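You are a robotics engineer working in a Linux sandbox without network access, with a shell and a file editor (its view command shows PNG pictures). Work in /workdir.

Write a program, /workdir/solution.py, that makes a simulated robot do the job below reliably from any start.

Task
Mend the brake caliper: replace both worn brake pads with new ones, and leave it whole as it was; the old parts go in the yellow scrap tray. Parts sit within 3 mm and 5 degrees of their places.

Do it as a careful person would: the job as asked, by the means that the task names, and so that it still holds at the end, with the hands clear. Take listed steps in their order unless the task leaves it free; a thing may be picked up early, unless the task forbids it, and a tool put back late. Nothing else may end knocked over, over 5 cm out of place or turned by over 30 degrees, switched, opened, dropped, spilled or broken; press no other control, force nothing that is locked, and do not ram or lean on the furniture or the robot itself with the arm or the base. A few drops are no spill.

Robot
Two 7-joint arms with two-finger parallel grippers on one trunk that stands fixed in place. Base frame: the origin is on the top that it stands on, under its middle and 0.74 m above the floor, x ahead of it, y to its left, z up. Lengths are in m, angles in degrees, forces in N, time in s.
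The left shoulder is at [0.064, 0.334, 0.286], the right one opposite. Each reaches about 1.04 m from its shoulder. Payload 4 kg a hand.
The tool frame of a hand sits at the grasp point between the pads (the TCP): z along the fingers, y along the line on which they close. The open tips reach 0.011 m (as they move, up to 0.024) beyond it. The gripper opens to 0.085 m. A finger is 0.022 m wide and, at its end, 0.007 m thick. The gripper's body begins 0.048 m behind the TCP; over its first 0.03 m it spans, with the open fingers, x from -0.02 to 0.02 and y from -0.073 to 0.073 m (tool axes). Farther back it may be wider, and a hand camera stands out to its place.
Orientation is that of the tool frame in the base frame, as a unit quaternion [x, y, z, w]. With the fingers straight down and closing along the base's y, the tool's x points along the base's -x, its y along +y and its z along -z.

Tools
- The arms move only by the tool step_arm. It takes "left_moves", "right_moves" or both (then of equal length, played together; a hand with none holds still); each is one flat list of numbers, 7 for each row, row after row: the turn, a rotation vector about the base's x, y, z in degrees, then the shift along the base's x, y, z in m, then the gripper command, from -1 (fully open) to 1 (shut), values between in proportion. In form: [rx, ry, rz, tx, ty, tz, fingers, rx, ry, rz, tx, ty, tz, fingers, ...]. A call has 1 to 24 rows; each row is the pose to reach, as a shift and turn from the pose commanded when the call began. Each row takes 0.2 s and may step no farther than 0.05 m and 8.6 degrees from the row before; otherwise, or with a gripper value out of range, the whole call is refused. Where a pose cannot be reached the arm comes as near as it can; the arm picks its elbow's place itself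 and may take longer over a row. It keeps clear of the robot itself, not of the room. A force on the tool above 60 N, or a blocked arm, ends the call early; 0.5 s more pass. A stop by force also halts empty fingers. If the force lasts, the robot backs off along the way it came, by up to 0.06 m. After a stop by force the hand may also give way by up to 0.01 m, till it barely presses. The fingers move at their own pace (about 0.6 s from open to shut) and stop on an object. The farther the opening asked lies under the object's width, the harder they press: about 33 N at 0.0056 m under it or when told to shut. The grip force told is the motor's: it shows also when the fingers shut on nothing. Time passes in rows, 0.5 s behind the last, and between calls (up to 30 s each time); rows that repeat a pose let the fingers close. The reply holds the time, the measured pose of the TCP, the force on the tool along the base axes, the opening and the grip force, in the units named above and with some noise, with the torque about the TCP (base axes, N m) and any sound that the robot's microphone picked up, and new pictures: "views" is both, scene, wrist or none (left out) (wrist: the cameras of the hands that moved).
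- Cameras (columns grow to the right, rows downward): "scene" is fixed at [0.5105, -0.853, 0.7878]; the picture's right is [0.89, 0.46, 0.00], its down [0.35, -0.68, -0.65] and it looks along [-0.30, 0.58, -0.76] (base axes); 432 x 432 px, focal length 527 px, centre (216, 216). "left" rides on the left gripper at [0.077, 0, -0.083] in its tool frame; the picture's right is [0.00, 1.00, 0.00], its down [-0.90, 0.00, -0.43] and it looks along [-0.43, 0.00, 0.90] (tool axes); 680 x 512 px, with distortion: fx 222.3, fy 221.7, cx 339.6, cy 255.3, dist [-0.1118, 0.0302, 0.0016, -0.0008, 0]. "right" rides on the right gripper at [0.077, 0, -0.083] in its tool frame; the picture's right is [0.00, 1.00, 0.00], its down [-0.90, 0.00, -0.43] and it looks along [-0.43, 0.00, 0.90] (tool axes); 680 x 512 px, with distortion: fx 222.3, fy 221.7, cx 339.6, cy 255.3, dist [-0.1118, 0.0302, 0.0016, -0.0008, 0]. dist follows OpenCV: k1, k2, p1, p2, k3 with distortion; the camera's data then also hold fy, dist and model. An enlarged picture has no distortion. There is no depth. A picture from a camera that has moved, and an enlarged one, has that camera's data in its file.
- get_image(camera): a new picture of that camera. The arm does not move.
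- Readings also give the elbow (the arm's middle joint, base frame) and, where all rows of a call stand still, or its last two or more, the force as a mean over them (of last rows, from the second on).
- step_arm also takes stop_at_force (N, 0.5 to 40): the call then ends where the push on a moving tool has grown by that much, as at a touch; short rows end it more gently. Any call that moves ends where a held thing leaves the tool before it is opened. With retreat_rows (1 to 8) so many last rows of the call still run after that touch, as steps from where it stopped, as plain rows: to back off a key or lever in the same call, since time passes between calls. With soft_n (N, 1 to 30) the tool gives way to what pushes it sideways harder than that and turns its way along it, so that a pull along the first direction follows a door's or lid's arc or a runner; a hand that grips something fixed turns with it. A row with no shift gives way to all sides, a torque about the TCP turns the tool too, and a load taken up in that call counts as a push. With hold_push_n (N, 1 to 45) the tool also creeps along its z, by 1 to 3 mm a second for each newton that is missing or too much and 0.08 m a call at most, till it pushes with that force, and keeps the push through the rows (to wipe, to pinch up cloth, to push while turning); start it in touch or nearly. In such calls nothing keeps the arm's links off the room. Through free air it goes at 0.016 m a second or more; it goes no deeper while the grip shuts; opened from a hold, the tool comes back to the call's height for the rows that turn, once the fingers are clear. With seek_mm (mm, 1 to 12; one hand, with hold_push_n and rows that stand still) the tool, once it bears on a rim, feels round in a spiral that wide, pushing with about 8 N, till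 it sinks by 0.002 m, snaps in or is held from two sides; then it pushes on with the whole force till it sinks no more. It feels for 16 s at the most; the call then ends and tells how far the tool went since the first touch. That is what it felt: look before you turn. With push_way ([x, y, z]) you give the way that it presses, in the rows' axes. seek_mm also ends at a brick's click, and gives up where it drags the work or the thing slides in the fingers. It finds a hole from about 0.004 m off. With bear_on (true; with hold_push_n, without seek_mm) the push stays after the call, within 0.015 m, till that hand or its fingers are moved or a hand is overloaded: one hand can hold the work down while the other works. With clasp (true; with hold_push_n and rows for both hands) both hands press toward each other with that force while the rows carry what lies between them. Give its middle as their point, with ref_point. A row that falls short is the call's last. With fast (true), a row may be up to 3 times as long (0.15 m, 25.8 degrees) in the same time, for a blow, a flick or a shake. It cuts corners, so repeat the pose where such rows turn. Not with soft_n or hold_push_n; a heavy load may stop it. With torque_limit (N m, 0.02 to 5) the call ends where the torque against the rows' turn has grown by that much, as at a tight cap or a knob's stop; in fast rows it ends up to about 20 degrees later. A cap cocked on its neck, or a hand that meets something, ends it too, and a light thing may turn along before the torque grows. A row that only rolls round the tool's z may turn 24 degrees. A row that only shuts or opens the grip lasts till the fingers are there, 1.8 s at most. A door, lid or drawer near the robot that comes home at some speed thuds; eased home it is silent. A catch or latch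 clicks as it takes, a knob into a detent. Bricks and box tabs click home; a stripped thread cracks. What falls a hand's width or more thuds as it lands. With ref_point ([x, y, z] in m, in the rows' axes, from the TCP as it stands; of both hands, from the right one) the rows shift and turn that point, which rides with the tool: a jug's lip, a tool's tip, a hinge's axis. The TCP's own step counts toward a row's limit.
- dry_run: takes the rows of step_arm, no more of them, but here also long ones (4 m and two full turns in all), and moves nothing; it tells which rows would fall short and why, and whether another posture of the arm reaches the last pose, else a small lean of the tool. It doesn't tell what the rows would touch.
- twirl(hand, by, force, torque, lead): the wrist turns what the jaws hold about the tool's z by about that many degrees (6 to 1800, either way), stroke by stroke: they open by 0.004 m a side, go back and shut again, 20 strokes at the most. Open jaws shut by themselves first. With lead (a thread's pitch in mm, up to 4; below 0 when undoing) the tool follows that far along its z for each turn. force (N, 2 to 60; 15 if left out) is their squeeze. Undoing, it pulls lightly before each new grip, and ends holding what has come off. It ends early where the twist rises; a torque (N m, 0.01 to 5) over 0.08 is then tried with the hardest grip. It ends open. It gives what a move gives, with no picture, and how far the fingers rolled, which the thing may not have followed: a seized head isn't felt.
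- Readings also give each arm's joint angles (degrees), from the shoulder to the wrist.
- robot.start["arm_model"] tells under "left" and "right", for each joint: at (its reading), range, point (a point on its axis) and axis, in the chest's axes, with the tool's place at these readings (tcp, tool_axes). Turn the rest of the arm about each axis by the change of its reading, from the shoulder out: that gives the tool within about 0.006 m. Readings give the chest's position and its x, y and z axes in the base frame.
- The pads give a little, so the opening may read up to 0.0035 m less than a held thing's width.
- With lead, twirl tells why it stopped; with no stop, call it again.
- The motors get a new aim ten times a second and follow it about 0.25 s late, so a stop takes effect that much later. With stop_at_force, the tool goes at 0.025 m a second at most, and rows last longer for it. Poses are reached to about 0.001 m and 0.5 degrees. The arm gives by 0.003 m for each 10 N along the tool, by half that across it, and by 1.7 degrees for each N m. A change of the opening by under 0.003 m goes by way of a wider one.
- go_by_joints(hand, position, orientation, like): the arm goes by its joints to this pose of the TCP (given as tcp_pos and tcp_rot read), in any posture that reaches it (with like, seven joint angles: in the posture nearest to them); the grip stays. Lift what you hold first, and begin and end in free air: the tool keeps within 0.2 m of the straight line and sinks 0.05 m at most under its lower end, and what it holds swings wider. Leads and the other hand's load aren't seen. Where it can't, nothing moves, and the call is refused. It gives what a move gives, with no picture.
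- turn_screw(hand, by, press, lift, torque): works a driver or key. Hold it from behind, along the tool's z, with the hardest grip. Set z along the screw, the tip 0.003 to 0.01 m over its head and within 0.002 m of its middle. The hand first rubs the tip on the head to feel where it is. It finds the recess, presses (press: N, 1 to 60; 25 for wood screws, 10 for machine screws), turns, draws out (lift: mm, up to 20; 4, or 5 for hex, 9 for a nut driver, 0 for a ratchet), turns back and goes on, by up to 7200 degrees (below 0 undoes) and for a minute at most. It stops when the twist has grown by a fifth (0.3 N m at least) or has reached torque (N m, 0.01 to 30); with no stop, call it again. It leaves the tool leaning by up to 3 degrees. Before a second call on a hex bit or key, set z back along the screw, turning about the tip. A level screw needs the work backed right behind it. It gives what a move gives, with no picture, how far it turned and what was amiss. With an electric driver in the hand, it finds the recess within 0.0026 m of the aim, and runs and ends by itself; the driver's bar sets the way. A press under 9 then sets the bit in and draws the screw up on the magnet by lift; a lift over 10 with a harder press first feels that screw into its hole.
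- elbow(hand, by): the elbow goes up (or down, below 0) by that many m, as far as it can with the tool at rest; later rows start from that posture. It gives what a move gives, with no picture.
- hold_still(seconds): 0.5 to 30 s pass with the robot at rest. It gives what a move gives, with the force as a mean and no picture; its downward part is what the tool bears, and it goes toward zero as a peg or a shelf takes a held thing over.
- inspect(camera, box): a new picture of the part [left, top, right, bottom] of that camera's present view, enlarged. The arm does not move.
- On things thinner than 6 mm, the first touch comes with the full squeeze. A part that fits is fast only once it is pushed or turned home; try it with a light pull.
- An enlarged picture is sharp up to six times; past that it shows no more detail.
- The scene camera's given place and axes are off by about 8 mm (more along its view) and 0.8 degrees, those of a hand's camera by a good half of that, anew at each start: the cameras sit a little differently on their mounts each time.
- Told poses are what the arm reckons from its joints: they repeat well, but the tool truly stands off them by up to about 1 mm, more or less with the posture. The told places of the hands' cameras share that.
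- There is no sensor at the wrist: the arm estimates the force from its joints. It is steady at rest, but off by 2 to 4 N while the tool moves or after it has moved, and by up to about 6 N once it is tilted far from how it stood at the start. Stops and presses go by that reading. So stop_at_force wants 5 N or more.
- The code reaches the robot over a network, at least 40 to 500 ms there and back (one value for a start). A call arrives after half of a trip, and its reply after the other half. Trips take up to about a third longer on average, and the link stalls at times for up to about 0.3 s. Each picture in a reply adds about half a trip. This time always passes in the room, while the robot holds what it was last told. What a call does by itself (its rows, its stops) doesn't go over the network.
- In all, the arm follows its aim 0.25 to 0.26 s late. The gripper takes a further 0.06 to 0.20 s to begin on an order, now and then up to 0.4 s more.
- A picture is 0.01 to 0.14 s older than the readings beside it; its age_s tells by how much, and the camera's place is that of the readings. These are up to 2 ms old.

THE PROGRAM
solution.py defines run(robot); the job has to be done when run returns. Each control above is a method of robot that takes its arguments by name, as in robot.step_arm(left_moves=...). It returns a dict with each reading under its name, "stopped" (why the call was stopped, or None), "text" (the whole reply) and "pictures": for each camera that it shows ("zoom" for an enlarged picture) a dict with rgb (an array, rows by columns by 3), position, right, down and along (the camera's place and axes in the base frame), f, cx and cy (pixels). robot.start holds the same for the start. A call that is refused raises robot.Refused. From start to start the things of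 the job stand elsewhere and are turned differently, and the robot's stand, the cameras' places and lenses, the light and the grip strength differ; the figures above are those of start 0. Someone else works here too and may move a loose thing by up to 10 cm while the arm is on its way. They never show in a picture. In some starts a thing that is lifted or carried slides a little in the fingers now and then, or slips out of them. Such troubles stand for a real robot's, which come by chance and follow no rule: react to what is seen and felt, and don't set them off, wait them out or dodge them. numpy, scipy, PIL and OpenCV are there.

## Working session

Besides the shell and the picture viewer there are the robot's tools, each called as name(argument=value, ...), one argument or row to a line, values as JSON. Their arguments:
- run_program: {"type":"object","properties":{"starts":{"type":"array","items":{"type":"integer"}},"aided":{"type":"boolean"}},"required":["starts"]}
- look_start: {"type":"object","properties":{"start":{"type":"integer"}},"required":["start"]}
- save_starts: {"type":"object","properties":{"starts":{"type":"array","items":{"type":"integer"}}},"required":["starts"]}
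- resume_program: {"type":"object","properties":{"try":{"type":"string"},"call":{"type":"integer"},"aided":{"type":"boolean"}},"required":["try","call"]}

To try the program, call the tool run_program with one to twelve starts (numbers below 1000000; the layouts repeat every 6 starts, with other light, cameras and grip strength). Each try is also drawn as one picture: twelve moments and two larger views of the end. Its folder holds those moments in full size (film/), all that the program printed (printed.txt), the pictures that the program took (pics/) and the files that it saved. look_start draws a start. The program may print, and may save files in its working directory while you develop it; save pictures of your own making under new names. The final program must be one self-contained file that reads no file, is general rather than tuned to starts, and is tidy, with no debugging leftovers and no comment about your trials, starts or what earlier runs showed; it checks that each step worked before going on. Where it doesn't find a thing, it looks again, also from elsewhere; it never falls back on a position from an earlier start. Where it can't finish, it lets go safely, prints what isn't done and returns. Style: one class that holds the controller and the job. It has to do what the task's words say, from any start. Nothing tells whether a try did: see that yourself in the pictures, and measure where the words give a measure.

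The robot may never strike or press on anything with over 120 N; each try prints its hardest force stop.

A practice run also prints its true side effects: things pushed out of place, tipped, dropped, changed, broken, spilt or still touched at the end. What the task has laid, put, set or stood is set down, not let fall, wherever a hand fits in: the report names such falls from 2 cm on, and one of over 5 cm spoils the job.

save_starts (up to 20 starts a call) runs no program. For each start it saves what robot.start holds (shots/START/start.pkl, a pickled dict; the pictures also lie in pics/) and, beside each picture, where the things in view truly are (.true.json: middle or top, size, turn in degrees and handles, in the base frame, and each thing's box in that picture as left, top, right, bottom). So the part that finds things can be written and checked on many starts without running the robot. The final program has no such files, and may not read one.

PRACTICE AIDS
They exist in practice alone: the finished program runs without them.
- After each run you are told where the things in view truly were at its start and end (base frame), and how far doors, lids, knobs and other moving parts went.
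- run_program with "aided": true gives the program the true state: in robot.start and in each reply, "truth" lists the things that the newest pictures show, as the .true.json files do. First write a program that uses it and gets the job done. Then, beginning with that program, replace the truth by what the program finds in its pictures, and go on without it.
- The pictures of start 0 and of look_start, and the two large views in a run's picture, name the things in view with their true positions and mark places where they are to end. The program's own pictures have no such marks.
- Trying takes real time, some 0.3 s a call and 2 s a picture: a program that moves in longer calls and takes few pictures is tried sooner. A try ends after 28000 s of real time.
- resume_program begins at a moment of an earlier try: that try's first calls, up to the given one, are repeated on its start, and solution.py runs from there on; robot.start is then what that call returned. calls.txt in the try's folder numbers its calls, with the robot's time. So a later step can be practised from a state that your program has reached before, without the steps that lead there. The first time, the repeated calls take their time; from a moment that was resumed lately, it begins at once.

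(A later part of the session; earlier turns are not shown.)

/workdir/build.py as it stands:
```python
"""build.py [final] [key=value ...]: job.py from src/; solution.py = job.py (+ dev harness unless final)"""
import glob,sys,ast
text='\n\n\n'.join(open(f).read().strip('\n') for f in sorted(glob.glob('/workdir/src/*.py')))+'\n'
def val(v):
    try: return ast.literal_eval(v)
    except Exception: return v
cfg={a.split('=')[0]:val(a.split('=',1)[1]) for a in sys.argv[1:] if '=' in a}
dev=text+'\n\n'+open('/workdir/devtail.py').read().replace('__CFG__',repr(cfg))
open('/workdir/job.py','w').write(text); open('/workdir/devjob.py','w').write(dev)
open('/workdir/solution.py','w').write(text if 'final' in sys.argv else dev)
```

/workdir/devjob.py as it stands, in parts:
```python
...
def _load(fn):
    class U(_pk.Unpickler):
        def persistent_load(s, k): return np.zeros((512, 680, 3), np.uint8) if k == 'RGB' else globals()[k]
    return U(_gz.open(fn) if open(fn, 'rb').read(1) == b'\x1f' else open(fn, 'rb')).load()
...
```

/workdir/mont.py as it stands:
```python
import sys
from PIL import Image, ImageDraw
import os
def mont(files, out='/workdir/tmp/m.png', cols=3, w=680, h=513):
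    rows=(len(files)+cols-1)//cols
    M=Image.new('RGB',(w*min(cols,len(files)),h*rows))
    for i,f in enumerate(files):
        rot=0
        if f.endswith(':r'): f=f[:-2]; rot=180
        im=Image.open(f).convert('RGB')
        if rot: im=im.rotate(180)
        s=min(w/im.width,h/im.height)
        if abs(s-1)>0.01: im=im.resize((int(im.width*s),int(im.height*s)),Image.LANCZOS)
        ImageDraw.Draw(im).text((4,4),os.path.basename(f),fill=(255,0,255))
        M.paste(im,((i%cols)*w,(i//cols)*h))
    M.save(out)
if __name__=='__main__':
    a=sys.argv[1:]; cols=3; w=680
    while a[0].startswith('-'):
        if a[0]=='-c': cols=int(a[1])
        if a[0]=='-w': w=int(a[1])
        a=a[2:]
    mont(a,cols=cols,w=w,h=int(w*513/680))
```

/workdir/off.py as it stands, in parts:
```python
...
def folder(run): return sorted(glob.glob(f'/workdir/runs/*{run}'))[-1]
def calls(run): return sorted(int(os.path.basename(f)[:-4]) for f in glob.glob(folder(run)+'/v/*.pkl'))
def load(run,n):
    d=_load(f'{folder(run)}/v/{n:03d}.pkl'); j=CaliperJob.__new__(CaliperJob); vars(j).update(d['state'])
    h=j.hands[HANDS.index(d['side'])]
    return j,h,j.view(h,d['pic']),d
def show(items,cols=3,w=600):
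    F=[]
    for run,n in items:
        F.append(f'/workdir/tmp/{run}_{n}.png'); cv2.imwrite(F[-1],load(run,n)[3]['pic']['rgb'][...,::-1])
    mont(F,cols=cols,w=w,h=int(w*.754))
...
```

View /workdir/runs/028_start41/film.png

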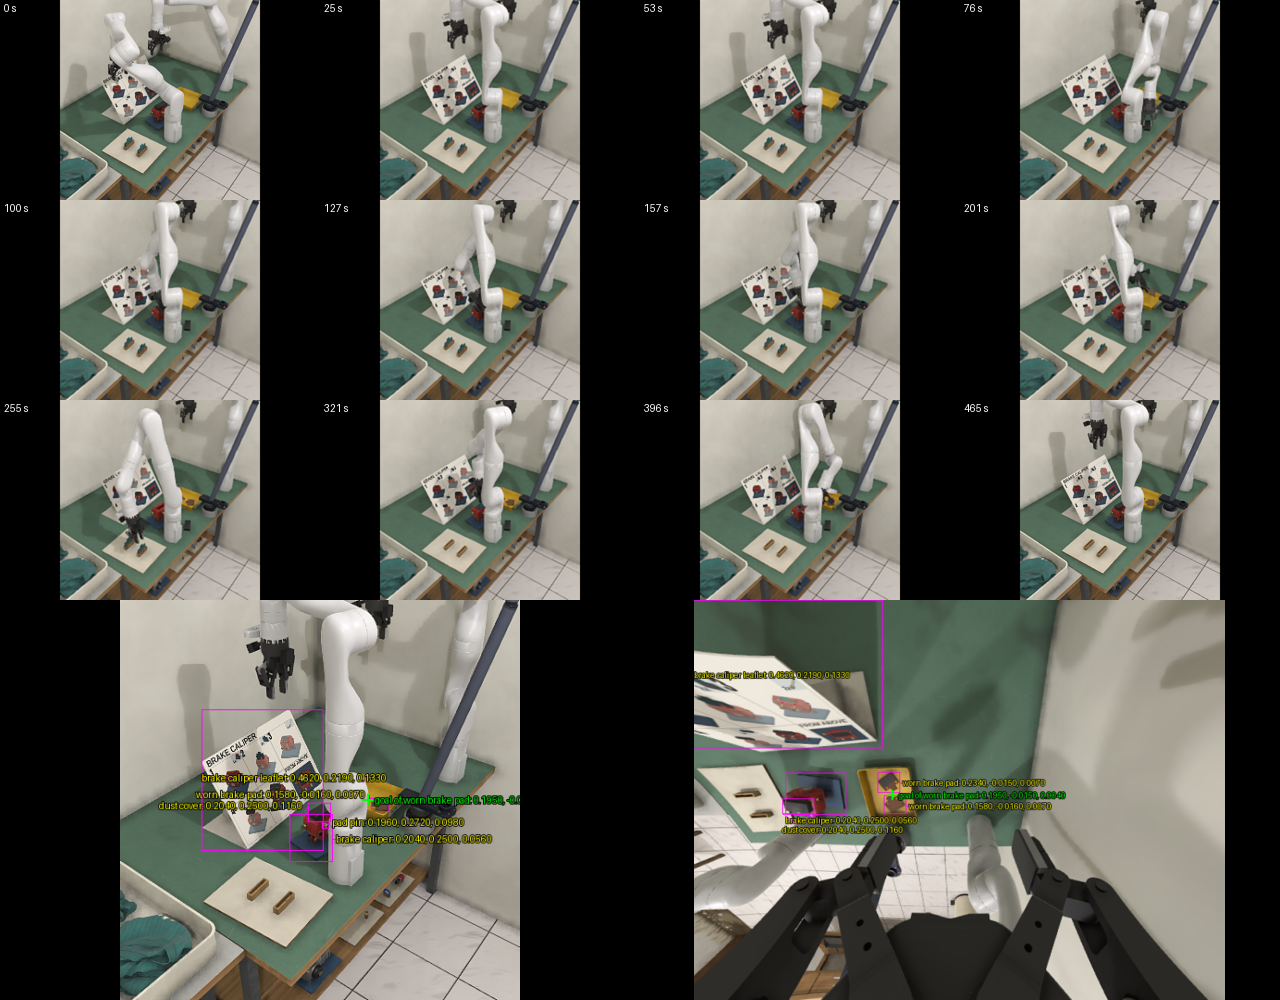

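```bash
cd /workdir && cat > tmp/mm.py <<'E'
import sys,cv2,numpy as np,glob
def mm(files,cols=3,w=453,out='/workdir/tmp/m.png'):
    ims=[]
    for f in files:
        im=cv2.imread(f); h=int(w*512/680); im=cv2.resize(im,(w,h),interpolation=cv2.INTER_AREA)
        cv2.putText(im,'/'.join(f.split('/')[-3::2])[4:],(4,14),0,0.45,(0,255,255),1); ims.append(im)
    while len(ims)%cols: ims.append(ims[0]*0)
    cv2.imwrite(out,np.vstack([np.hstack(ims[i:i+cols]) for i in range(0,len(ims),cols)]))
E
python3 - <<'E'
exec(open('/workdir/tmp/mm.py').read())
mm([f'/workdir/runs/028_start41/pics/{n}_zoom.png' for n in (296,299,304,311,317,320)])
E
```

```text
(no output)
```

View /workdir/tmp/m.png

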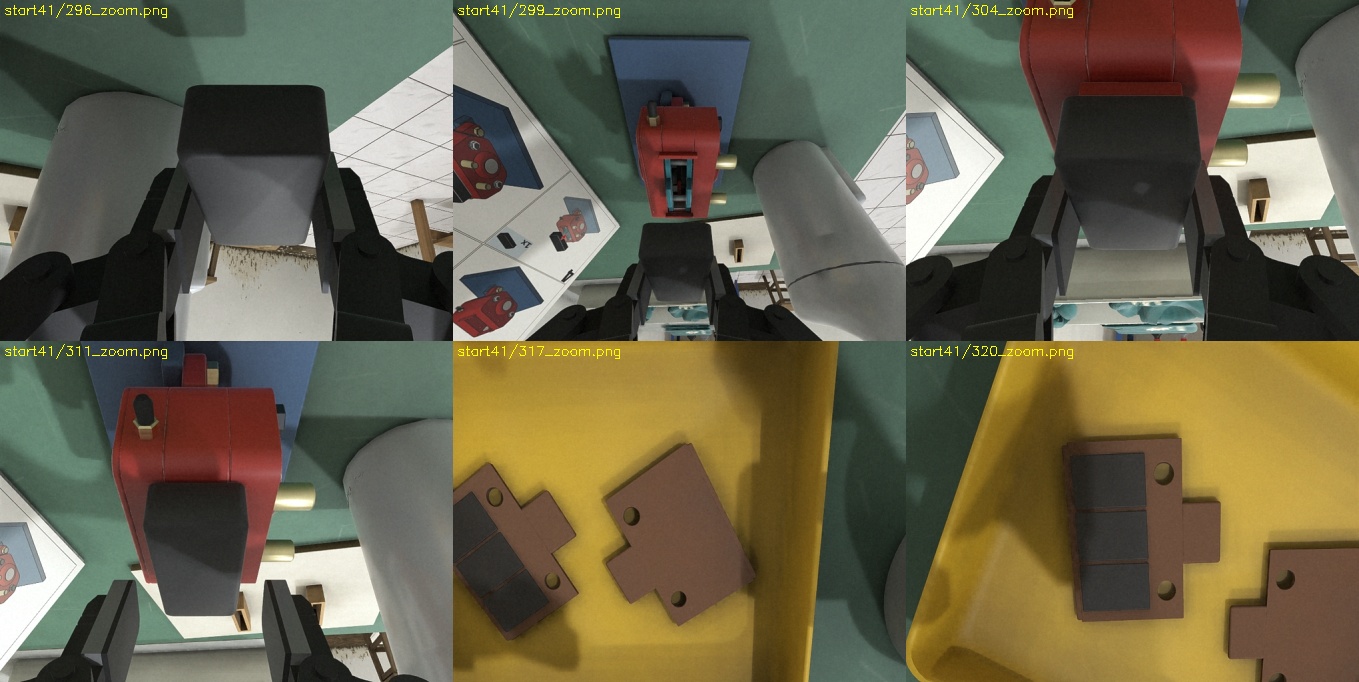

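View /workdir/runs/028_start38/film.png

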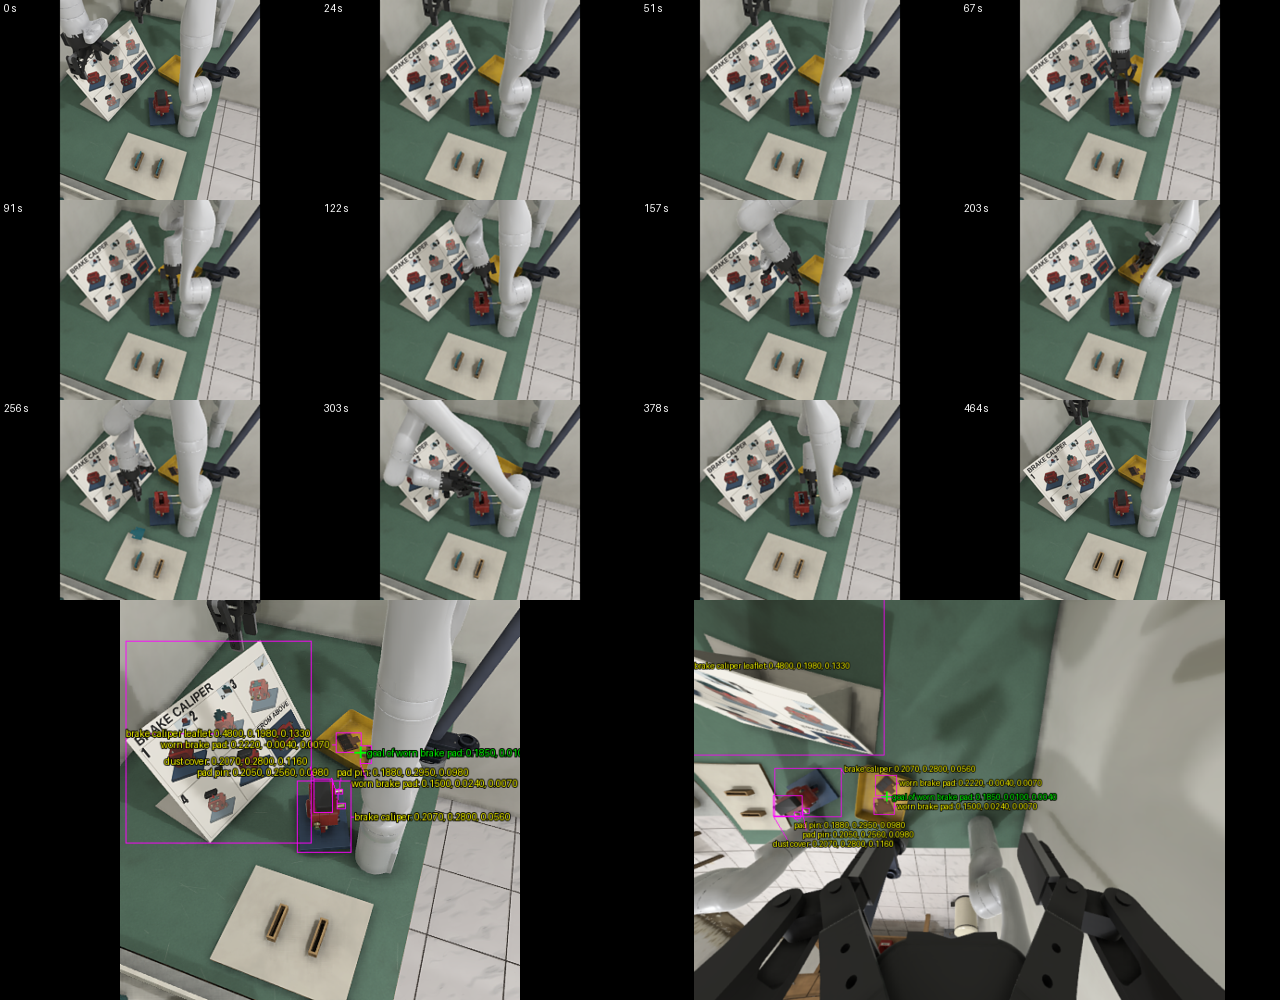

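```bash
cd /workdir && cp solution.py tmp/solution_028.py && python3 build.py limit=1500 && cat sm.py hook_drop.py
```

```text
"""sm.py RUN: setbacks per start"""
import sys,glob,re,itertools
for f in sorted(glob.glob(f'/workdir/runs/{sys.argv[1]}*/log.txt')):
    n=0;st=0;out=[]
    for l in open(f):
        m=re.search(r'#(\d+)',l); n=int(m[1]) if m else n
        m=re.search(r'=== STEP (\d)',l); st=int(m[1]) if m else st
        if '!!' in l or 'REFUSED' in l or '**' in l or 'Traceback' in l: out.append((f's{st} '+re.sub(r'!! |InterruptedError |the ','',l.strip())[:70],n))
        elif 'FAIL' in l and '-f' in sys.argv: out.append((f's{st} '+' '.join(l.split()[2:6]),n))
        elif 'heard' in l and '-f' in sys.argv: out.append((f's{st} '+re.search("'heard': '([^']*)",l)[1],n))
    print(f.split('/')[3],'|'.join(f"{k} #{(g:=list(x))[0][1]}"+(f' x{len(g)}' if len(g)>1 else '') for k,x in itertools.groupby(out,lambda o:o[0]))[:900])
def hook(job):
    """starts 100..999: every carried part is let fall once per step, at a random row of its carry"""
    import re
    m = re.search(r'start(\d+)', _os.getcwd()); _log('cwd', _os.getcwd())
    if not m or not 100 <= int(m[1]) < 1000: return
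    _CFG['limit'] = 1500
    rng = np.random.default_rng(int(m[1])); plan = {}; proxy = job.robot; real = proxy.step_arm
    def step_arm(**kw):
        side = 'left' if 'left_moves' in kw else 'right'; hand = job.hands[HANDS.index(side)]; load = job.load_of(hand)
        rows = np.reshape(kw[side + '_moves'], (-1, 7))
        if load and _CFG['step'] in _CFG.get('dropsteps', (1, 3, 4, 6)):
            key = id(load), _CFG['step']
            n = plan.setdefault(key, int(rng.integers(10, 30)))
            if 0 <= n < len(rows):
                plan[key] = -1
                rows = np.concatenate([rows, rows[-1:], rows[-1:]])[:n + 2]; rows = np.concatenate([rows, rows[-1:], rows[-1:]])
                rows[n:, 6] = 1 - 2 * min(load.grip.width + 0.005, 0.085) / 0.085
                _log('** DROP', load.kind.name, 'from', centre_of(load) * 1e3 + rows[n, 3:6] * 1e3)
                real(**{side + '_moves': rows[:24].ravel().tolist()})
                return real(**{side + '_moves': [0, 0, 0, 0, 0, 0, 1]})
            if n >= 0: plan[key] = n - len(rows)
        return real(**kw)
    proxy.step_arm = step_arm
```

run_program(
  starts=[38,44,45,46,47,48,49,50,51,52,53,55],
  aided=true,
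)

```text
start 38: the program ran to its end; ended at 522 s after 295 calls; force stops 0; side effects: none; picture: runs/029_start38/film.png
truly, at the start (base frame, m): brake caliper middle [0.207, 0.28, 0.056], turned -66.0 degrees; new brake pad middle [0.12, 0.556, 0.039], turned -90.0 degrees; new brake pad middle [0.21, 0.555, 0.039], turned -90.0 degrees; pad pin middle [0.188, 0.295, 0.098], turned -66.0 degrees; pad pin middle [0.205, 0.257, 0.098], turned -66.0 degrees; dust cover middle [0.207, 0.28, 0.116], turned -66.0 degrees; yellow scrap tray top [0.185, 0.01, 0.004], turned -110.0 degrees; brake caliper leaflet middle [0.472, 0.195, 0.133], turned -103.0 degrees; yellow scrap tray middle [0.185, 0.01, 0.02], turned -110.0 degrees
truly, at the end (base frame, m): brake caliper middle [0.207, 0.28, 0.056], turned -66.0 degrees; new brake pad middle [0.213, 0.283, 0.09], turned -65.0 degrees; new brake pad middle [0.201, 0.278, 0.09], turned 114.0 degrees; pad pin middle [0.188, 0.295, 0.098], turned -66.0 degrees; pad pin middle [0.205, 0.257, 0.098], turned -66.0 degrees; dust cover middle [0.207, 0.28, 0.116], turned -66.0 degrees; worn brake pad middle [0.15, 0.024, 0.007], turned 99.0 degrees; worn brake pad middle [0.222, -0.006, 0.007], turned 130.0 degrees; yellow scrap tray top [0.185, 0.01, 0.004], turned -110.0 degrees; brake caliper leaflet middle [0.489, 0.194, 0.133], turned -107.0 degrees

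start 44: the program ran to its end; ended at 444 s after 239 calls; force stops 0; side effects: none; picture: runs/029_start44/film.png
truly, at the start (base frame, m): brake caliper middle [0.207, 0.28, 0.056], turned -66.0 degrees; new brake pad middle [0.12, 0.556, 0.039], turned -90.0 degrees; new brake pad middle [0.21, 0.555, 0.039], turned -90.0 degrees; pad pin middle [0.188, 0.295, 0.098], turned -66.0 degrees; pad pin middle [0.205, 0.257, 0.098], turned -66.0 degrees; dust cover middle [0.207, 0.28, 0.116], turned -66.0 degrees; yellow scrap tray top [0.185, 0.01, 0.004], turned -110.0 degrees; brake caliper leaflet middle [0.472, 0.195, 0.133], turned -103.0 degrees; yellow scrap tray middle [0.185, 0.01, 0.02], turned -110.0 degrees; brake pad board middle [0.173, 0.556, 0.016], turned -90.0 degrees
truly, at the end (base frame, m): brake caliper middle [0.207, 0.28, 0.056], turned -66.0 degrees; new brake pad middle [0.213, 0.283, 0.09], turned -66.0 degrees; new brake pad middle [0.2, 0.278, 0.09], turned 114.0 degrees; pad pin middle [0.188, 0.295, 0.098], turned -66.0 degrees; pad pin middle [0.205, 0.256, 0.098], turned -66.0 degrees; dust cover middle [0.207, 0.28, 0.116], turned -66.0 degrees; worn brake pad middle [0.15, 0.024, 0.007], turned 100.0 degrees; worn brake pad middle [0.224, -0.003, 0.007], turned -49.0 degrees; yellow scrap tray top [0.185, 0.01, 0.004], turned -110.0 degrees; brake caliper leaflet middle [0.472, 0.195, 0.133], turned -103.0 degrees

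start 45: the program ran to its end; ended at 387 s after 223 calls; force stops 0; side effects: none; picture: runs/029_start45/film.png
truly, at the start (base frame, m): brake caliper middle [0.32, 0.211, 0.056], turned 169.0 degrees; new brake pad middle [0.559, 0.261, 0.039], turned -171.0 degrees; new brake pad middle [0.572, 0.172, 0.039], turned -171.0 degrees; pad pin middle [0.344, 0.218, 0.098], turned 169.0 degrees; pad pin middle [0.302, 0.226, 0.098], turned 169.0 degrees; dust cover middle [0.32, 0.211, 0.116], turned 169.0 degrees; yellow scrap tray top [0.064, 0.166, 0.004], turned 178.0 degrees; brake caliper leaflet middle [0.319, -0.088, 0.133], turned 174.0 degrees; brake pad board middle [0.567, 0.209, 0.016], turned -171.0 degrees
truly, at the end (base frame, m): brake caliper middle [0.32, 0.211, 0.056], turned 169.0 degrees; new brake pad middle [0.322, 0.218, 0.09], turned -11.0 degrees; new brake pad middle [0.32, 0.205, 0.09], turned 169.0 degrees; pad pin middle [0.343, 0.218, 0.098], turned 169.0 degrees; pad pin middle [0.302, 0.226, 0.098], turned 169.0 degrees; dust cover middle [0.32, 0.211, 0.116], turned 170.0 degrees; worn brake pad middle [0.066, 0.205, 0.007], turned -123.0 degrees; worn brake pad middle [0.064, 0.126, 0.007], turned -92.0 degrees; yellow scrap tray top [0.063, 0.166, 0.004], turned 178.0 degrees; brake caliper leaflet middle [0.319, -0.088, 0.133], turned 174.0 degrees

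start 46: the program ran to its end; ended at 381 s after 227 calls; force stops 0; side effects: none; picture: runs/029_start46/film.png
truly, at the start (base frame, m): brake caliper middle [0.208, -0.311, 0.056], turned 83.0 degrees; new brake pad middle [0.26, -0.584, 0.039], turned 87.0 degrees; new brake pad middle [0.17, -0.579, 0.039], turned 87.0 degrees; pad pin middle [0.216, -0.333, 0.098], turned 83.0 degrees; pad pin middle [0.221, -0.292, 0.098], turned 83.0 degrees; dust cover middle [0.208, -0.311, 0.116], turned 83.0 degrees; yellow scrap tray top [0.206, -0.013, 0.004], turned 84.0 degrees; brake pad board middle [0.207, -0.581, 0.016], turned 87.0 degrees; yellow scrap tray middle [0.206, -0.013, 0.02], turned 84.0 degrees
truly, at the end (base frame, m): brake caliper middle [0.208, -0.311, 0.056], turned 83.0 degrees; new brake pad middle [0.201, -0.309, 0.09], turned 83.0 degrees; new brake pad middle [0.214, -0.312, 0.09], turned -96.0 degrees; pad pin middle [0.216, -0.333, 0.098], turned 83.0 degrees; pad pin middle [0.221, -0.291, 0.098], turned 83.0 degrees; dust cover middle [0.208, -0.311, 0.116], turned 83.0 degrees; worn brake pad middle [0.169, -0.008, 0.007], turned -95.0 degrees; worn brake pad middle [0.245, -0.016, 0.007], turned -126.0 degrees; yellow scrap tray top [0.206, -0.013, 0.004], turned 84.0 degrees

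start 47: the program ran to its end; ended at 561 s after 296 calls; force stops 0; side effects: none; picture: runs/029_start47/film.png
truly, at the start (base frame, m): brake caliper middle [0.204, 0.25, 0.056], turned -98.0 degrees; new brake pad middle [0.111, 0.536, 0.039], turned -86.0 degrees; new brake pad middle [0.201, 0.542, 0.039], turned -86.0 degrees; pad pin middle [0.196, 0.273, 0.098], turned -98.0 degrees; pad pin middle [0.19, 0.231, 0.098], turned -98.0 degrees; dust cover middle [0.204, 0.25, 0.116], turned -98.0 degrees; yellow scrap tray top [0.195, -0.015, 0.004], turned -88.0 degrees; brake caliper leaflet middle [0.462, 0.219, 0.133], turned -87.0 degrees; yellow scrap tray middle [0.195, -0.015, 0.02], turned -88.0 degrees; brake pad board middle [0.164, 0.539, 0.016], turned -86.0 degrees
truly, at the end (base frame, m): brake caliper middle [0.204, 0.25, 0.056], turned -98.0 degrees; new brake pad middle [0.21, 0.249, 0.09], turned -98.0 degrees; pad pin middle [0.196, 0.272, 0.098], turned -99.0 degrees; pad pin middle [0.19, 0.231, 0.098], turned -98.0 degrees; dust cover middle [0.204, 0.25, 0.116], turned -98.0 degrees; worn brake pad middle [0.158, -0.015, 0.007], turned 122.0 degrees; worn brake pad middle [0.235, -0.014, 0.007], turned -58.0 degrees; yellow scrap tray top [0.195, -0.015, 0.004], turned -88.0 degrees; brake caliper leaflet middle [0.462, 0.219, 0.133], turned -87.0 degrees

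start 48: the program ran to its end; ended at 520 s after 258 calls; force stops 0; side effects: none; picture: runs/029_start48/film.png
truly, at the start (base frame, m): brake caliper middle [0.228, -0.302, 0.056], turned 95.0 degrees; new brake pad middle [0.249, -0.607, 0.039], turned 80.0 degrees; new brake pad middle [0.16, -0.592, 0.039], turned 80.0 degrees; pad pin middle [0.241, -0.322, 0.098], turned 95.0 degrees; pad pin middle [0.237, -0.28, 0.098], turned 95.0 degrees; dust cover middle [0.228, -0.302, 0.116], turned 95.0 degrees; yellow scrap tray top [0.233, -0.022, 0.004], turned 57.0 degrees; brake pad board middle [0.197, -0.598, 0.016], turned 80.0 degrees; yellow scrap tray middle [0.233, -0.022, 0.02], turned 57.0 degrees
truly, at the end (base frame, m): brake caliper middle [0.228, -0.302, 0.056], turned 95.0 degrees; new brake pad middle [0.222, -0.302, 0.09], turned 95.0 degrees; new brake pad middle [0.234, -0.301, 0.09], turned -84.0 degrees; pad pin middle [0.241, -0.322, 0.098], turned 95.0 degrees; pad pin middle [0.237, -0.28, 0.098], turned 95.0 degrees; dust cover middle [0.228, -0.302, 0.116], turned 96.0 degrees; worn brake pad middle [0.2, -0.001, 0.007], turned -123.0 degrees; worn brake pad middle [0.265, -0.043, 0.007], turned -124.0 degrees; yellow scrap tray top [0.233, -0.022, 0.004], turned 57.0 degrees

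start 49: the program ran to its end; ended at 555 s after 304 calls; force stops 0; side effects: none; picture: runs/029_start49/film.png
truly, at the start (base frame, m): brake caliper middle [0.201, 0.264, 0.056], turned -98.0 degrees; new brake pad middle [0.114, 0.557, 0.039], turned -103.0 degrees; new brake pad middle [0.201, 0.537, 0.039], turned -103.0 degrees; pad pin middle [0.193, 0.286, 0.098], turned -98.0 degrees; pad pin middle [0.187, 0.245, 0.098], turned -98.0 degrees; dust cover middle [0.201, 0.264, 0.116], turned -98.0 degrees; yellow scrap tray top [0.232, 0.002, 0.004], turned -119.0 degrees; brake caliper leaflet middle [0.483, 0.207, 0.133], turned -89.0 degrees; yellow scrap tray middle [0.232, 0.002, 0.02], turned -119.0 degrees; brake pad board middle [0.165, 0.545, 0.016], turned -103.0 degrees
truly, at the end (base frame, m): brake caliper middle [0.201, 0.264, 0.056], turned -98.0 degrees; new brake pad middle [0.207, 0.263, 0.09], turned -98.0 degrees; new brake pad middle [0.194, 0.264, 0.09], turned 82.0 degrees; pad pin middle [0.193, 0.286, 0.098], turned -97.0 degrees; pad pin middle [0.187, 0.244, 0.098], turned -98.0 degrees; dust cover middle [0.201, 0.264, 0.116], turned -98.0 degrees; worn brake pad middle [0.198, 0.022, 0.007], turned 120.0 degrees; worn brake pad middle [0.267, -0.018, 0.007], turned 121.0 degrees; yellow scrap tray top [0.232, 0.002, 0.004], turned -119.0 degrees; brake caliper leaflet middle [0.483, 0.207, 0.133], turned -89.0 degrees

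start 50: the program ran to its end; ended at 476 s after 234 calls; force stops 0; side effects: none; picture: runs/029_start50/film.png
truly, at the start (base frame, m): brake caliper middle [0.207, 0.28, 0.056], turned -66.0 degrees; new brake pad middle [0.12, 0.556, 0.039], turned -90.0 degrees; new brake pad middle [0.21, 0.555, 0.039], turned -90.0 degrees; pad pin middle [0.188, 0.295, 0.098], turned -66.0 degrees; pad pin middle [0.205, 0.257, 0.098], turned -66.0 degrees; dust cover middle [0.207, 0.28, 0.116], turned -66.0 degrees; yellow scrap tray top [0.185, 0.01, 0.004], turned -110.0 degrees; brake caliper leaflet middle [0.472, 0.195, 0.133], turned -103.0 degrees; teal t-shirt middle [0.515, 0.892, 0.038], its own corners (two of the hem, then the upper outer ends) [[0.387, 0.941, 0.006], [0.457, 0.784, 0.006], [0.534, 0.811, 0.018], [0.478, 0.945, 0.005]], the middle of its top edge [0.558, 0.81, 0.008], 13% lying open; washing basket middle [0.393, 0.884, 0.043], turned -90.0 degrees; brake pad board middle [0.173, 0.556, 0.016], turned -90.0 degrees; yellow scrap tray middle [0.185, 0.01, 0.02], turned -110.0 degrees; teal t-shirt middle [0.263, 0.882, 0.04], its own corners (two of the hem, then the upper outer ends) [[0.328, 0.902, 0.006], [0.316, 0.912, 0.006], [0.348, 0.877, 0.005], [0.299, 0.997, 0.044]], the middle of its top edge [0.215, 0.914, 0.08], 12% lying open
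truly, at the end (base frame, m): brake caliper middle [0.207, 0.28, 0.056], turned -66.0 degrees; new brake pad middle [0.213, 0.283, 0.09], turned -66.0 degrees; new brake pad middle [0.201, 0.278, 0.09], turned 114.0 degrees; pad pin middle [0.188, 0.295, 0.098], turned -66.0 degrees; pad pin middle [0.205, 0.257, 0.098], turned -66.0 degrees; dust cover middle [0.207, 0.28, 0.116], turned -66.0 degrees; worn brake pad middle [0.151, 0.024, 0.007], turned 100.0 degrees; worn brake pad middle [0.22, -0.005, 0.007], turned 130.0 degrees; yellow scrap tray top [0.185, 0.01, 0.004], turned -110.0 degrees; brake caliper leaflet middle [0.472, 0.195, 0.133], turned -103.0 degrees

start 51: the program ran to its end; ended at 405 s after 226 calls; force stops 0; side effects: none; picture: runs/029_start51/film.png
truly, at the start (base frame, m): brake caliper middle [0.32, 0.211, 0.056], turned 169.0 degrees; new brake pad middle [0.559, 0.261, 0.039], turned -171.0 degrees; new brake pad middle [0.572, 0.172, 0.039], turned -171.0 degrees; pad pin middle [0.344, 0.218, 0.098], turned 169.0 degrees; pad pin middle [0.302, 0.226, 0.098], turned 169.0 degrees; dust cover middle [0.32, 0.211, 0.116], turned 169.0 degrees; yellow scrap tray top [0.064, 0.166, 0.004], turned 178.0 degrees; brake caliper leaflet middle [0.319, -0.088, 0.133], turned 174.0 degrees
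truly, at the end (base frame, m): brake caliper middle [0.32, 0.211, 0.056], turned 169.0 degrees; new brake pad middle [0.322, 0.218, 0.09], turned -11.0 degrees; new brake pad middle [0.319, 0.205, 0.09], turned 169.0 degrees; pad pin middle [0.343, 0.218, 0.098], turned 169.0 degrees; pad pin middle [0.302, 0.226, 0.098], turned 169.0 degrees; dust cover middle [0.32, 0.211, 0.116], turned 169.0 degrees; worn brake pad middle [0.068, 0.205, 0.007], turned -123.0 degrees; worn brake pad middle [0.062, 0.124, 0.007], turned -93.0 degrees; yellow scrap tray top [0.063, 0.166, 0.004], turned 178.0 degrees; brake caliper leaflet middle [0.319, -0.088, 0.133], turned 174.0 degrees

start 52: the program ran to its end; ended at 426 s after 230 calls; force stops 0; side effects: none; picture: runs/029_start52/film.png
truly, at the start (base frame, m): brake caliper middle [0.208, -0.311, 0.056], turned 83.0 degrees; new brake pad middle [0.26, -0.584, 0.039], turned 87.0 degrees; new brake pad middle [0.17, -0.579, 0.039], turned 87.0 degrees; pad pin middle [0.216, -0.333, 0.098], turned 83.0 degrees; pad pin middle [0.221, -0.292, 0.098], turned 83.0 degrees; dust cover middle [0.208, -0.311, 0.116], turned 83.0 degrees; yellow scrap tray top [0.206, -0.013, 0.004], turned 84.0 degrees; brake pad board middle [0.207, -0.581, 0.016], turned 87.0 degrees
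truly, at the end (base frame, m): brake caliper middle [0.208, -0.311, 0.056], turned 83.0 degrees; new brake pad middle [0.201, -0.31, 0.09], turned 83.0 degrees; new brake pad middle [0.214, -0.312, 0.09], turned -97.0 degrees; pad pin middle [0.216, -0.333, 0.098], turned 83.0 degrees; pad pin middle [0.221, -0.291, 0.098], turned 83.0 degrees; dust cover middle [0.208, -0.311, 0.116], turned 83.0 degrees; worn brake pad middle [0.169, -0.009, 0.007], turned -96.0 degrees; worn brake pad middle [0.244, -0.015, 0.007], turned -126.0 degrees; yellow scrap tray top [0.206, -0.013, 0.004], turned 84.0 degrees

start 53: the program ran to its end; ended at 536 s after 327 calls; force stops 0; side effects: none; picture: runs/029_start53/film.png
truly, at the start (base frame, m): brake caliper middle [0.204, 0.25, 0.056], turned -98.0 degrees; new brake pad middle [0.201, 0.542, 0.039], turned -86.0 degrees; pad pin middle [0.196, 0.273, 0.098], turned -98.0 degrees; pad pin middle [0.19, 0.231, 0.098], turned -98.0 degrees; dust cover middle [0.204, 0.25, 0.116], turned -98.0 degrees; yellow scrap tray top [0.195, -0.015, 0.004], turned -88.0 degrees; brake caliper leaflet middle [0.462, 0.219, 0.133], turned -87.0 degrees; brake pad board middle [0.164, 0.539, 0.016], turned -86.0 degrees; yellow scrap tray middle [0.195, -0.015, 0.02], turned -88.0 degrees; teal t-shirt middle [0.515, 0.892, 0.038], its own corners (two of the hem, then the upper outer ends) [[0.387, 0.941, 0.006], [0.457, 0.784, 0.006], [0.534, 0.811, 0.018], [0.478, 0.945, 0.005]], the middle of its top edge [0.558, 0.81, 0.008], 13% lying open
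truly, at the end (base frame, m): brake caliper middle [0.204, 0.25, 0.056], turned -98.0 degrees; pad pin middle [0.196, 0.273, 0.098], turned -99.0 degrees; pad pin middle [0.19, 0.231, 0.098], turned -98.0 degrees; dust cover middle [0.204, 0.25, 0.116], turned 82.0 degrees; worn brake pad middle [0.156, -0.018, 0.007], turned -148.0 degrees; worn brake pad middle [0.234, -0.015, 0.007], turned 122.0 degrees; yellow scrap tray top [0.195, -0.015, 0.004], turned -88.0 degrees; brake caliper leaflet middle [0.462, 0.219, 0.133], turned -87.0 degrees

start 55: the program ran to its end; ended at 754 s after 454 calls; force stops 0; side effects: none; picture: runs/029_start55/film.png
truly, at the start (base frame, m): brake caliper middle [0.201, 0.264, 0.056], turned -98.0 degrees; new brake pad middle [0.114, 0.557, 0.039], turned -103.0 degrees; new brake pad middle [0.201, 0.537, 0.039], turned -103.0 degrees; pad pin middle [0.193, 0.286, 0.098], turned -98.0 degrees; pad pin middle [0.187, 0.245, 0.098], turned -98.0 degrees; dust cover middle [0.201, 0.264, 0.116], turned -98.0 degrees; yellow scrap tray top [0.232, 0.002, 0.004], turned -119.0 degrees; brake caliper leaflet middle [0.483, 0.207, 0.133], turned -89.0 degrees; yellow scrap tray middle [0.232, 0.002, 0.02], turned -119.0 degrees; brake pad board middle [0.165, 0.545, 0.016], turned -103.0 degrees
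truly, at the end (base frame, m): brake caliper middle [0.201, 0.264, 0.056], turned -98.0 degrees; new brake pad middle [0.208, 0.263, 0.09], turned -99.0 degrees; new brake pad middle [0.194, 0.265, 0.09], turned 82.0 degrees; pad pin middle [0.193, 0.286, 0.098], turned -98.0 degrees; pad pin middle [0.187, 0.244, 0.098], turned -98.0 degrees; dust cover middle [0.075, 0.235, 0.01], turned -58.0 degrees; worn brake pad middle [0.2, 0.023, 0.007], turned 120.0 degrees; worn brake pad middle [0.265, -0.019, 0.007], turned 121.0 degrees; yellow scrap tray top [0.232, 0.002, 0.004], turned -119.0 degrees; brake caliper leaflet middle [0.483, 0.207, 0.133], turned -89.0 degrees
Stopped, as no hand can get at the cover. Not done: put the cover back on; check the scrap tray.
```

```bash
cd /workdir; python3 sm.py 029; grep -n -E "STEP|->|!!|found|best|FAIL" runs/029_start55/log.txt | cut -c1-200 | awk 'NR<22 || (NR>36 && NR<64)'
```

```text
029_start38 s4 new pad keeps slipping out of fingers #131|s5 a pin does not slide as far as it should #243
029_start44 
029_start45 
029_start46 
029_start47 s3 worn pad keeps slipping out of fingers #132
029_start48 s4 new pad keeps slipping out of fingers #149
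029_start49 
029_start50 
029_start51 
029_start52 
029_start53 s3 worn pad keeps slipping out of fingers #115
029_start55 s6 cover is not seen where it should be #272|s6 no hand can get at cover #279 x29
1: === STEP 0 after call 0: find the caliper, the new pads and the scrap tray
12:   #16 found caliper q=0.96 [199. 265.  54.] up [ -0.  -0. 100.]  cpu 7 TRUE (201 264 56 y-98 t0)
16:   #19 found pad board q=0.85 [164. 548.  15.] up [ -0.  -0. 100.]  cpu 4 TRUE (114 557 39 y-103 t1) (201 537 39 y-103 t1) (193 286 98 y-98 t90)
20:   #22 found scrap tray q=0.93 [231.   4.  21.] up [  0.   0. 100.]  cpu 3 TRUE 
22: === STEP 1 after call 25: take the cover off
25:   -> left w=36 cost=0.4 z=[  6.  42. -91.] to bench [ 80. 140.   0.] up [  0.   0. 100.] z [-21.  37. -91.] cpu 0
40:   -> left w=36 cost=0.4 held to bench [ 80. 140.   0.] up [  0.   0. 100.] z [-21.  36. -91.] cpu 0
55: === STEP 2 after call 45: draw the pins
58:   -> left [  0. -12.  16.] z [ -0. -50. -87.] cost=1.0 0.0237 cpu 1
64:     #49 refine pin FAIL q=0.62 cm=0.58 q0=0.62 d=[-0.1  1.1 -0.   0.  -0.  -1.5] place=[-21.1 -30.   98.    0.   -0.   -1.5]
67:     #51 refine pin FAIL q=0.00 cm=0.55 q0=0.00 d=[ 0.1  0.   0.  -0.   0.   1.5] place=[-21.1 -30.   98.    0.   -0.   -1.5]
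75:   #58 refine pin FAIL q=0.60 cm=0.78 q0=0.60 d=[-0.6  0.6 -0.7  1.9  0.  -1.2] place=[-21.6 -53.5  97.    1.9   0.   -1.3]
80:   #62 refine pin FAIL q=0.58 cm=0.89 q0=0.58 d=[-0.4  0.  -0.   0.   0.  -0. ] place=[-22.  -53.5  97.    1.9   0.   -1.3]
82:   -> spot False cpu 0
89:   -> left [ 0.  6. 16.] z [ -0. -50. -87.] cost=1.1 0.0395 cpu 1
94:     #69 refine pin FAIL q=0.52 cm=0.76 q0=0.52 d=[ 0.6  0.5 -0.5  0.9  0.   0.5] place=[-21.7 -53.5  97.    1.9   0.   -1.2]
97:     #71 refine pin FAIL q=0.61 cm=0.73 q0=0.61 d=[ 0.1  0.5 -0.   0.   0.   0.1] place=[-21.5 -53.5  97.    1.9   0.   -1.1]
105:   #78 refine pin FAIL q=0.72 cm=0.85 q0=0.72 d=[-0.6 -0.9 -3.5  4.7 -0.  -0.5] place=[-21.5 -69.7  94.    4.8   0.   -0.6]
110:   #82 refine pin FAIL q=0.73 cm=0.95 q0=0.73 d=[-1.6 -0.6 -0.   0.   0.  -1.8] place=[-23.  -69.7  94.    4.8   0.1  -2.3]
112:   -> spot False cpu 0
119:   -> left [  0. -12.  16.] z [ -0. -50. -87.] cost=1.0 0.0395 cpu 0
288: === STEP 5 after call 190: push the pins home
291:   -> left [ 0. 10. 13.] z [ -0. -71. -71.] cost=1.2 0.03174876203021317 cpu 2
298:     #195 refine pin FAIL q=0.00 cm=0.75 q0=0.00 d=[ 0.7  0.3  0.8 -0.9 -0.   0.8] place=[-21.7 -69.7  93.2   5.7   0.   -0.8]
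301:     #197 refine pin FAIL q=0.00 cm=0.65 q0=0.00 d=[ 0.7  0.3  0.8 -0.9 -0.   0.8] place=[-21.7 -69.7  93.2   5.7   0.   -0.8]
309:   #204 refine pin FAIL q=0.00 cm=0.47 q0=0.00 d=[-0.1  0.1 -2.6  3.2  0.2  0.3] place=[-20.9 -62.   98.3   0.   -0.2  -0.3]
315:   #209 refine pin FAIL q=0.69 cm=0.96 q0=0.69 d=[ 0.4 -0.7 -2.6  3.2  0.1  0.9] place=[-20.5 -62.   95.7   3.3  -0.    0.5]
317:   -> spot False cpu 0
324:   -> left [ 0. -0. 14.] z [ -0. -64. -77.] cost=0.1 0.0191869910477322 cpu 2
330:     #217 refine pin FAIL q=0.00 cm=0.79 q0=0.00 d=[ 0.7 -1.1  0.6 -0.8  0.   1.3] place=[-20.3 -62.   95.2   4.   -0.    0.7]
333:     #219 refine pin FAIL q=0.00 cm=0.75 q0=0.00 d=[-0.2 -0.7  0.6 -0.8  0.  -0. ] place=[-20.3 -62.   95.2   4.   -0.    0.7]
341:   #226 refine pin FAIL q=0.00 cm=0.61 q0=0.00 d=[-0.4  0.  -0.1  1.1  0.   0.1] place=[-20.6 -49.1  97.6   0.1  -0.   -0.1]
347:   #231 refine pin FAIL q=0.72 cm=0.94 q0=0.72 d=[-0.3  0.1 -0.1  1.1  0.  -0.1] place=[-20.9 -49.1  97.4   1.2   0.   -0.3]
349:   -> spot False cpu 0
356:   -> left [  0. -12.  16.] z [ -0. -50. -87.] cost=1.0 0.0 cpu 1
361:     #238 refine pin FAIL q=0.58 cm=0.83 q0=0.58 d=[-0.5  0.6 -0.   0.1 -0.  -0.1] place=[-21.  -49.1  97.4   1.2  -0.    0.1]
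364:     #240 refine pin FAIL q=0.61 cm=0.79 q0=0.61 d=[ 0.1  0.5  0.  -0.   0.   0.1] place=[-20.9 -49.1  97.4   1.2  -0.    0.1]
372:   #247 refine pin FAIL q=0.00 cm=0.57 q0=0.00 d=[0. 0. 0. 0. 0. 0.] place=[-21. -30.  98.   0.   0.   0.]
380:   -> left [  9. -13.  16.] z [-50.  -9. -86.] cost=2.5 0.0 cpu 2
385:     #254 refine pin FAIL q=0.97 cm=0.95 q0=0.97 d=[ 0.  -0.4 -0.   0.  -0.  -0.4] place=[ 20.6 -69.5  94.1   4.7   0.   -0.1]
388:     #256 refine pin FAIL q=0.86 cm=0.93 q0=0.86 d=[-0.3 -0.6  0.  -0.  -0.  -0.3] place=[ 20.4 -69.5  94.1   4.7   0.   -0.4]
397:   #264 refine pin FAIL q=0.71 cm=0.88 q0=0.71 d=[ 0.5  0.5 -0.   0.   0.   0.4] place=[ 21.5 -30.   98.    0.    0.    0.4]
403: === STEP 6 after call 268: put the cover back on
406:   -> left w=36 cost=0.4 z=[-21.  37. -91.] to caliper [  0.   0. 106.] up [  0.   0. 100.] z [  6.  42. -91.] cpu 0
411:     #272 refine cover FAIL q=0.00 cm=0.00 q0=0.00 d=[-0.1  4.5  1.8 -0.3 -0.6  1.6] place=[ 81.  139.4   0.    0.    0.  -60.3]
412:     !! InterruptedError the cover is not seen where it should be
417:   #276 refine cover FAIL q=0.00 cm=0.00 q0=0.00 d=[ 0.3  0.  -0.   0.  -0.   0. ] place=[ 81.  139.4   0.    0.    0.  -60.3]
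419:   #278 found cover q=0.88 [ 76. 238.   5.] up [   1.    8. -100.]  cpu 7 TRUE (75 235 10 y-58 t0)
```

```bash
cd /workdir && python3 - <<'E'
from off import *
import glob
last=None
for f in sorted(glob.glob('/workdir/runs/029_start55/v/*.pkl')):
    c=load(f)
    t=[x for x in (c['truth'] or []) if 'cover' in x['name']]
    if t:
        p=(tuple(t[0]['centre']),t[0]['yaw'],t[0]['tilt'])
        if p!=last: print(f[-7:],c['step'],p)
        last=p
E
sed -n 403,432p runs/029_start55/log.txt | cut -c1-190; cat off.py; ls runs/029_start55/o | tail -50 | head -12
```

```text
 === STEP 6 after call 268: put the cover back on
 bring cover 
   route cover  
   -> left w=36 cost=0.4 z=[-21.  37. -91.] to caliper [  0.   0. 106.] up [  0.   0. 100.] z [  6.  42. -91.] cpu 0
   grasp left cover 
     #269 step_9 l t=473.5 p=[ 91.9 119.5  99.6] F=[1.3 2.5 -1.0] gap=44.8 q=[51 31 -30 124 8 52 -26]  
     #270 step_8 l t=475.8 p=[ 92.6 118.9  59.9] F=[1.3 1.6 -1.4] gap=44.8 q=[54 37 -27 126 11 45 -28] stop_at_force=15  
     #271 step_1 l t=476.6 p=[ 92.6 118.8  60.1] F=[1.1 1.7 -1.5] gap=44.8 q=[53 37 -27 126 11 45 -28]  
     #272 refine cover FAIL q=0.00 cm=0.00 q0=0.00 d=[-0.1  4.5  1.8 -0.3 -0.6  1.6] place=[ 81.  139.4   0.    0.    0.  -60.3]
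     !! InterruptedError the cover is not seen where it should be
 locate cover
   #273 step_2 l t=478.4 p=[ 93.  118.9 100.1] F=[0.6 1.7 -1.6] gap=44.8 q=[51 31 -29 124 8 52 -26]  
   #274 step_5 l t=480.2 p=[ 81.1 172.1 185.1] F=[1.4 2.1 -2.4] gap=44.8 q=[45 5 -42 131 5 60 -1]  
   #275 hold_0 r t=481.4 p=[ 360.2 -249.8  469.4] F=[0.5 0.4 -0.2] gap=84.8 q=[45 0 31 77 0 103 -14] seconds=0.5  
   #276 refine cover FAIL q=0.00 cm=0.00 q0=0.00 d=[ 0.3  0.  -0.   0.  -0.   0. ] place=[ 81.  139.4   0.    0.    0.  -60.3]
   spot left cover
   #278 found cover q=0.88 [ 76. 238.   5.] up [   1.    8. -100.]  cpu 7 TRUE (75 235 10 y-58 t0)
   #279 refine cover ok q=0.77 cm=0.95 q0=0.77 d=[ 0.9  0.   2.8  2.9 -0.2 -0.2] place=[ 76.2 236.4   0.   -0.   -0.  -58.8]
 bring cover 
   route cover  
   -> NO ROUTE cpu 1
   !! InterruptedError no hand can get at the cover
 locate caliper
   #280 step_5 l t=492.4 p=[162.  267.1 298.4] F=[1.8 1.2 -0.8] gap=44.8 q=[26 -19 -18 124 5 84 17]  
   #281 hold_0 r t=493.6 p=[ 360.2 -249.8  469.4] F=[1.1 -0.1 1.0] gap=84.8 q=[45 0 31 77 0 103 -14] seconds=0.5  
   #282 refine caliper ok q=0.90 cm=0.95 q0=0.90 d=[-1.3 -0.  -0.1  0.   0.1  0. ] place=[201.5 264.5   0.6   0.2   0.  -97.9]
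 locate cover
   #283 step_4 l t=495.8 p=[119.5 247.1 182.8] F=[0.8 -0.8 0.0] gap=44.8 q=[29 10 -22 133 1 67 22]  
   #284 hold_0 r t=497.0 p=[ 360.3 -249.9  469.4] F=[2.0 0.8 2.3] gap=84.8 q=[45 0 31 77 0 103 -14] seconds=0.5  
   #285 refine cover ok q=0.88 cm=0.98 q0=0.88 d=[ 1.1 -0.8  0.2  0.2 -0.6  0.4] place=[ 76.  235.1   0.   -0.   -0.  -58.5]
"""offline access to saved views: j,hand,view,d = load('010_start9',132)"""
import sys,glob,time,os; sys.path.insert(0,'/workdir')
import devjob
from devjob import *
from devjob import _load,_six as six,_overlay as overlay
from mont import mont
def folder(run): return sorted(glob.glob(f'/workdir/runs/*{run}'))[-1]
def calls(run): return sorted(int(os.path.basename(f)[:-4]) for f in glob.glob(folder(run)+'/v/*.pkl'))
def load(run,n):
    d=_load(f'{folder(run)}/v/{n:03d}.pkl'); j=CaliperJob.__new__(CaliperJob); vars(j).update(d['state'])
    h=j.hands[HANDS.index(d['side'])]
    return j,h,j.view(h,d['pic']),d
def show(items,cols=3,w=600):
    F=[]
    for run,n in items:
        F.append(f'/workdir/tmp/{run}_{n}.png'); cv2.imwrite(F[-1],load(run,n)[3]['pic']['rgb'][...,::-1])
    mont(F,cols=cols,w=w,h=int(w*.754))
def crop(run,n,name,pick=0,size=150,scale=2,pose=None,refine=True):
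    """overlay of a thing after refit, cropped; returns file name"""
    j,h,v,d=load(run,n); j.active=h
    t=[t for t in j.things if t.kind.name==name][pick]
    if refine:
        if t.base and hasattr(t.base,'kind'): j.refine(v,t.base)
        ok=j.refine(v,t)
    P=pose_of(t) if pose is None else pose
    im=cv2.resize(np.clip(v.rgb[...,::-1]*255,0,255).astype(np.uint8),None,fx=scale,fy=scale,interpolation=cv2.INTER_CUBIC)
    pts,px,nn,col=visible_edges(v,t.kind.solids,invert(v.pose)@P,j.obstacles(h,t))
    off,w=find_edges(v,px,nn,col,4,1)
    for p,o,k in zip(px,off,w): cv2.circle(im,tuple((((p+.5)*scale-.5)*16).round().astype(int).tolist()),24,(0,255,0) if k>0.03 and abs(o)<1.5 else (255,0,255),-1,cv2.LINE_AA,4)
    c=((px.min(0)+px.max(0))/2*scale).astype(int); s=int(max(np.ptp(px,axis=0).max()/2+25,40)*scale)
    im=cv2.copyMakeBorder(im,s,s,s,s,0)[c[1]:c[1]+2*s,c[0]:c[0]+2*s]
    f=f'/workdir/tmp/{run}_{n}.png'; cv2.imwrite(f,im); print(run,n,six(t.place)); return f
def ck(run,step):
    d=_load(f'{folder(run)}/c/{step}.pkl'); j=CaliperJob.__new__(CaliperJob); vars(j).update(d['state']); return j
306_caliper.jpg
309_cover.jpg
312_caliper.jpg
315_cover.jpg
318_caliper.jpg
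321_cover.jpg
324_caliper.jpg
327_cover.jpg
330_caliper.jpg
333_cover.jpg
336_caliper.jpg
339_cover.jpgTraceback (most recent call last):
  File "<stdin>", line 5, in <module>
TypeError: load() missing 1 required positional argument: 'n'
```

```bash
cd /workdir && python3 - <<'E'
from off import *
last=None
for n in calls('029_start55'):
    if n>290: break
    c=devjob._load(f"{folder('029_start55')}/v/{n:03d}.pkl")
    t=[x for x in (c['truth'] or []) if 'cover' in x['name']]
    if t:
        p=(tuple(t[0]['centre']),t[0]['yaw'],t[0]['tilt'])
        if p!=last or n>240: print(n,c['step'],p)
        last=p
show([('029_start55',n) for n in (272,276,277,279)],cols=2,w=560)
E
```

```text
7 0 ((0.201, 0.264, 0.116), -98.0, 0)
34 1 ((0.202, 0.263, 0.186), -98.0, 0)
37 1 ((0.081, 0.139, 0.079), -60.0, 0)
45 1 ((0.081, 0.139, 0.01), -60.0, 0)
247 5 ((0.081, 0.139, 0.01), -60.0, 0)
250 5 ((0.081, 0.139, 0.01), -60.0, 0)
251 5 ((0.081, 0.139, 0.01), -60.0, 0)
254 5 ((0.081, 0.139, 0.01), -60.0, 0)
256 5 ((0.081, 0.139, 0.01), -60.0, 0)
264 5 ((0.081, 0.139, 0.01), -60.0, 0)
267 5 ((0.081, 0.139, 0.01), -60.0, 0)
268 5 ((0.081, 0.139, 0.01), -60.0, 0)
272 6 ((0.075, 0.235, 0.01), -58.0, 0)
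276 6 ((0.075, 0.235, 0.01), -58.0, 0)
277 6 ((0.075, 0.235, 0.01), -58.0, 0)
278 6 ((0.075, 0.235, 0.01), -58.0, 0)
279 6 ((0.075, 0.235, 0.01), -58.0, 0)
282 6 ((0.075, 0.235, 0.01), -58.0, 0)
285 6 ((0.075, 0.235, 0.01), -58.0, 0)
288 6 ((0.075, 0.235, 0.01), -58.0, 0)
```

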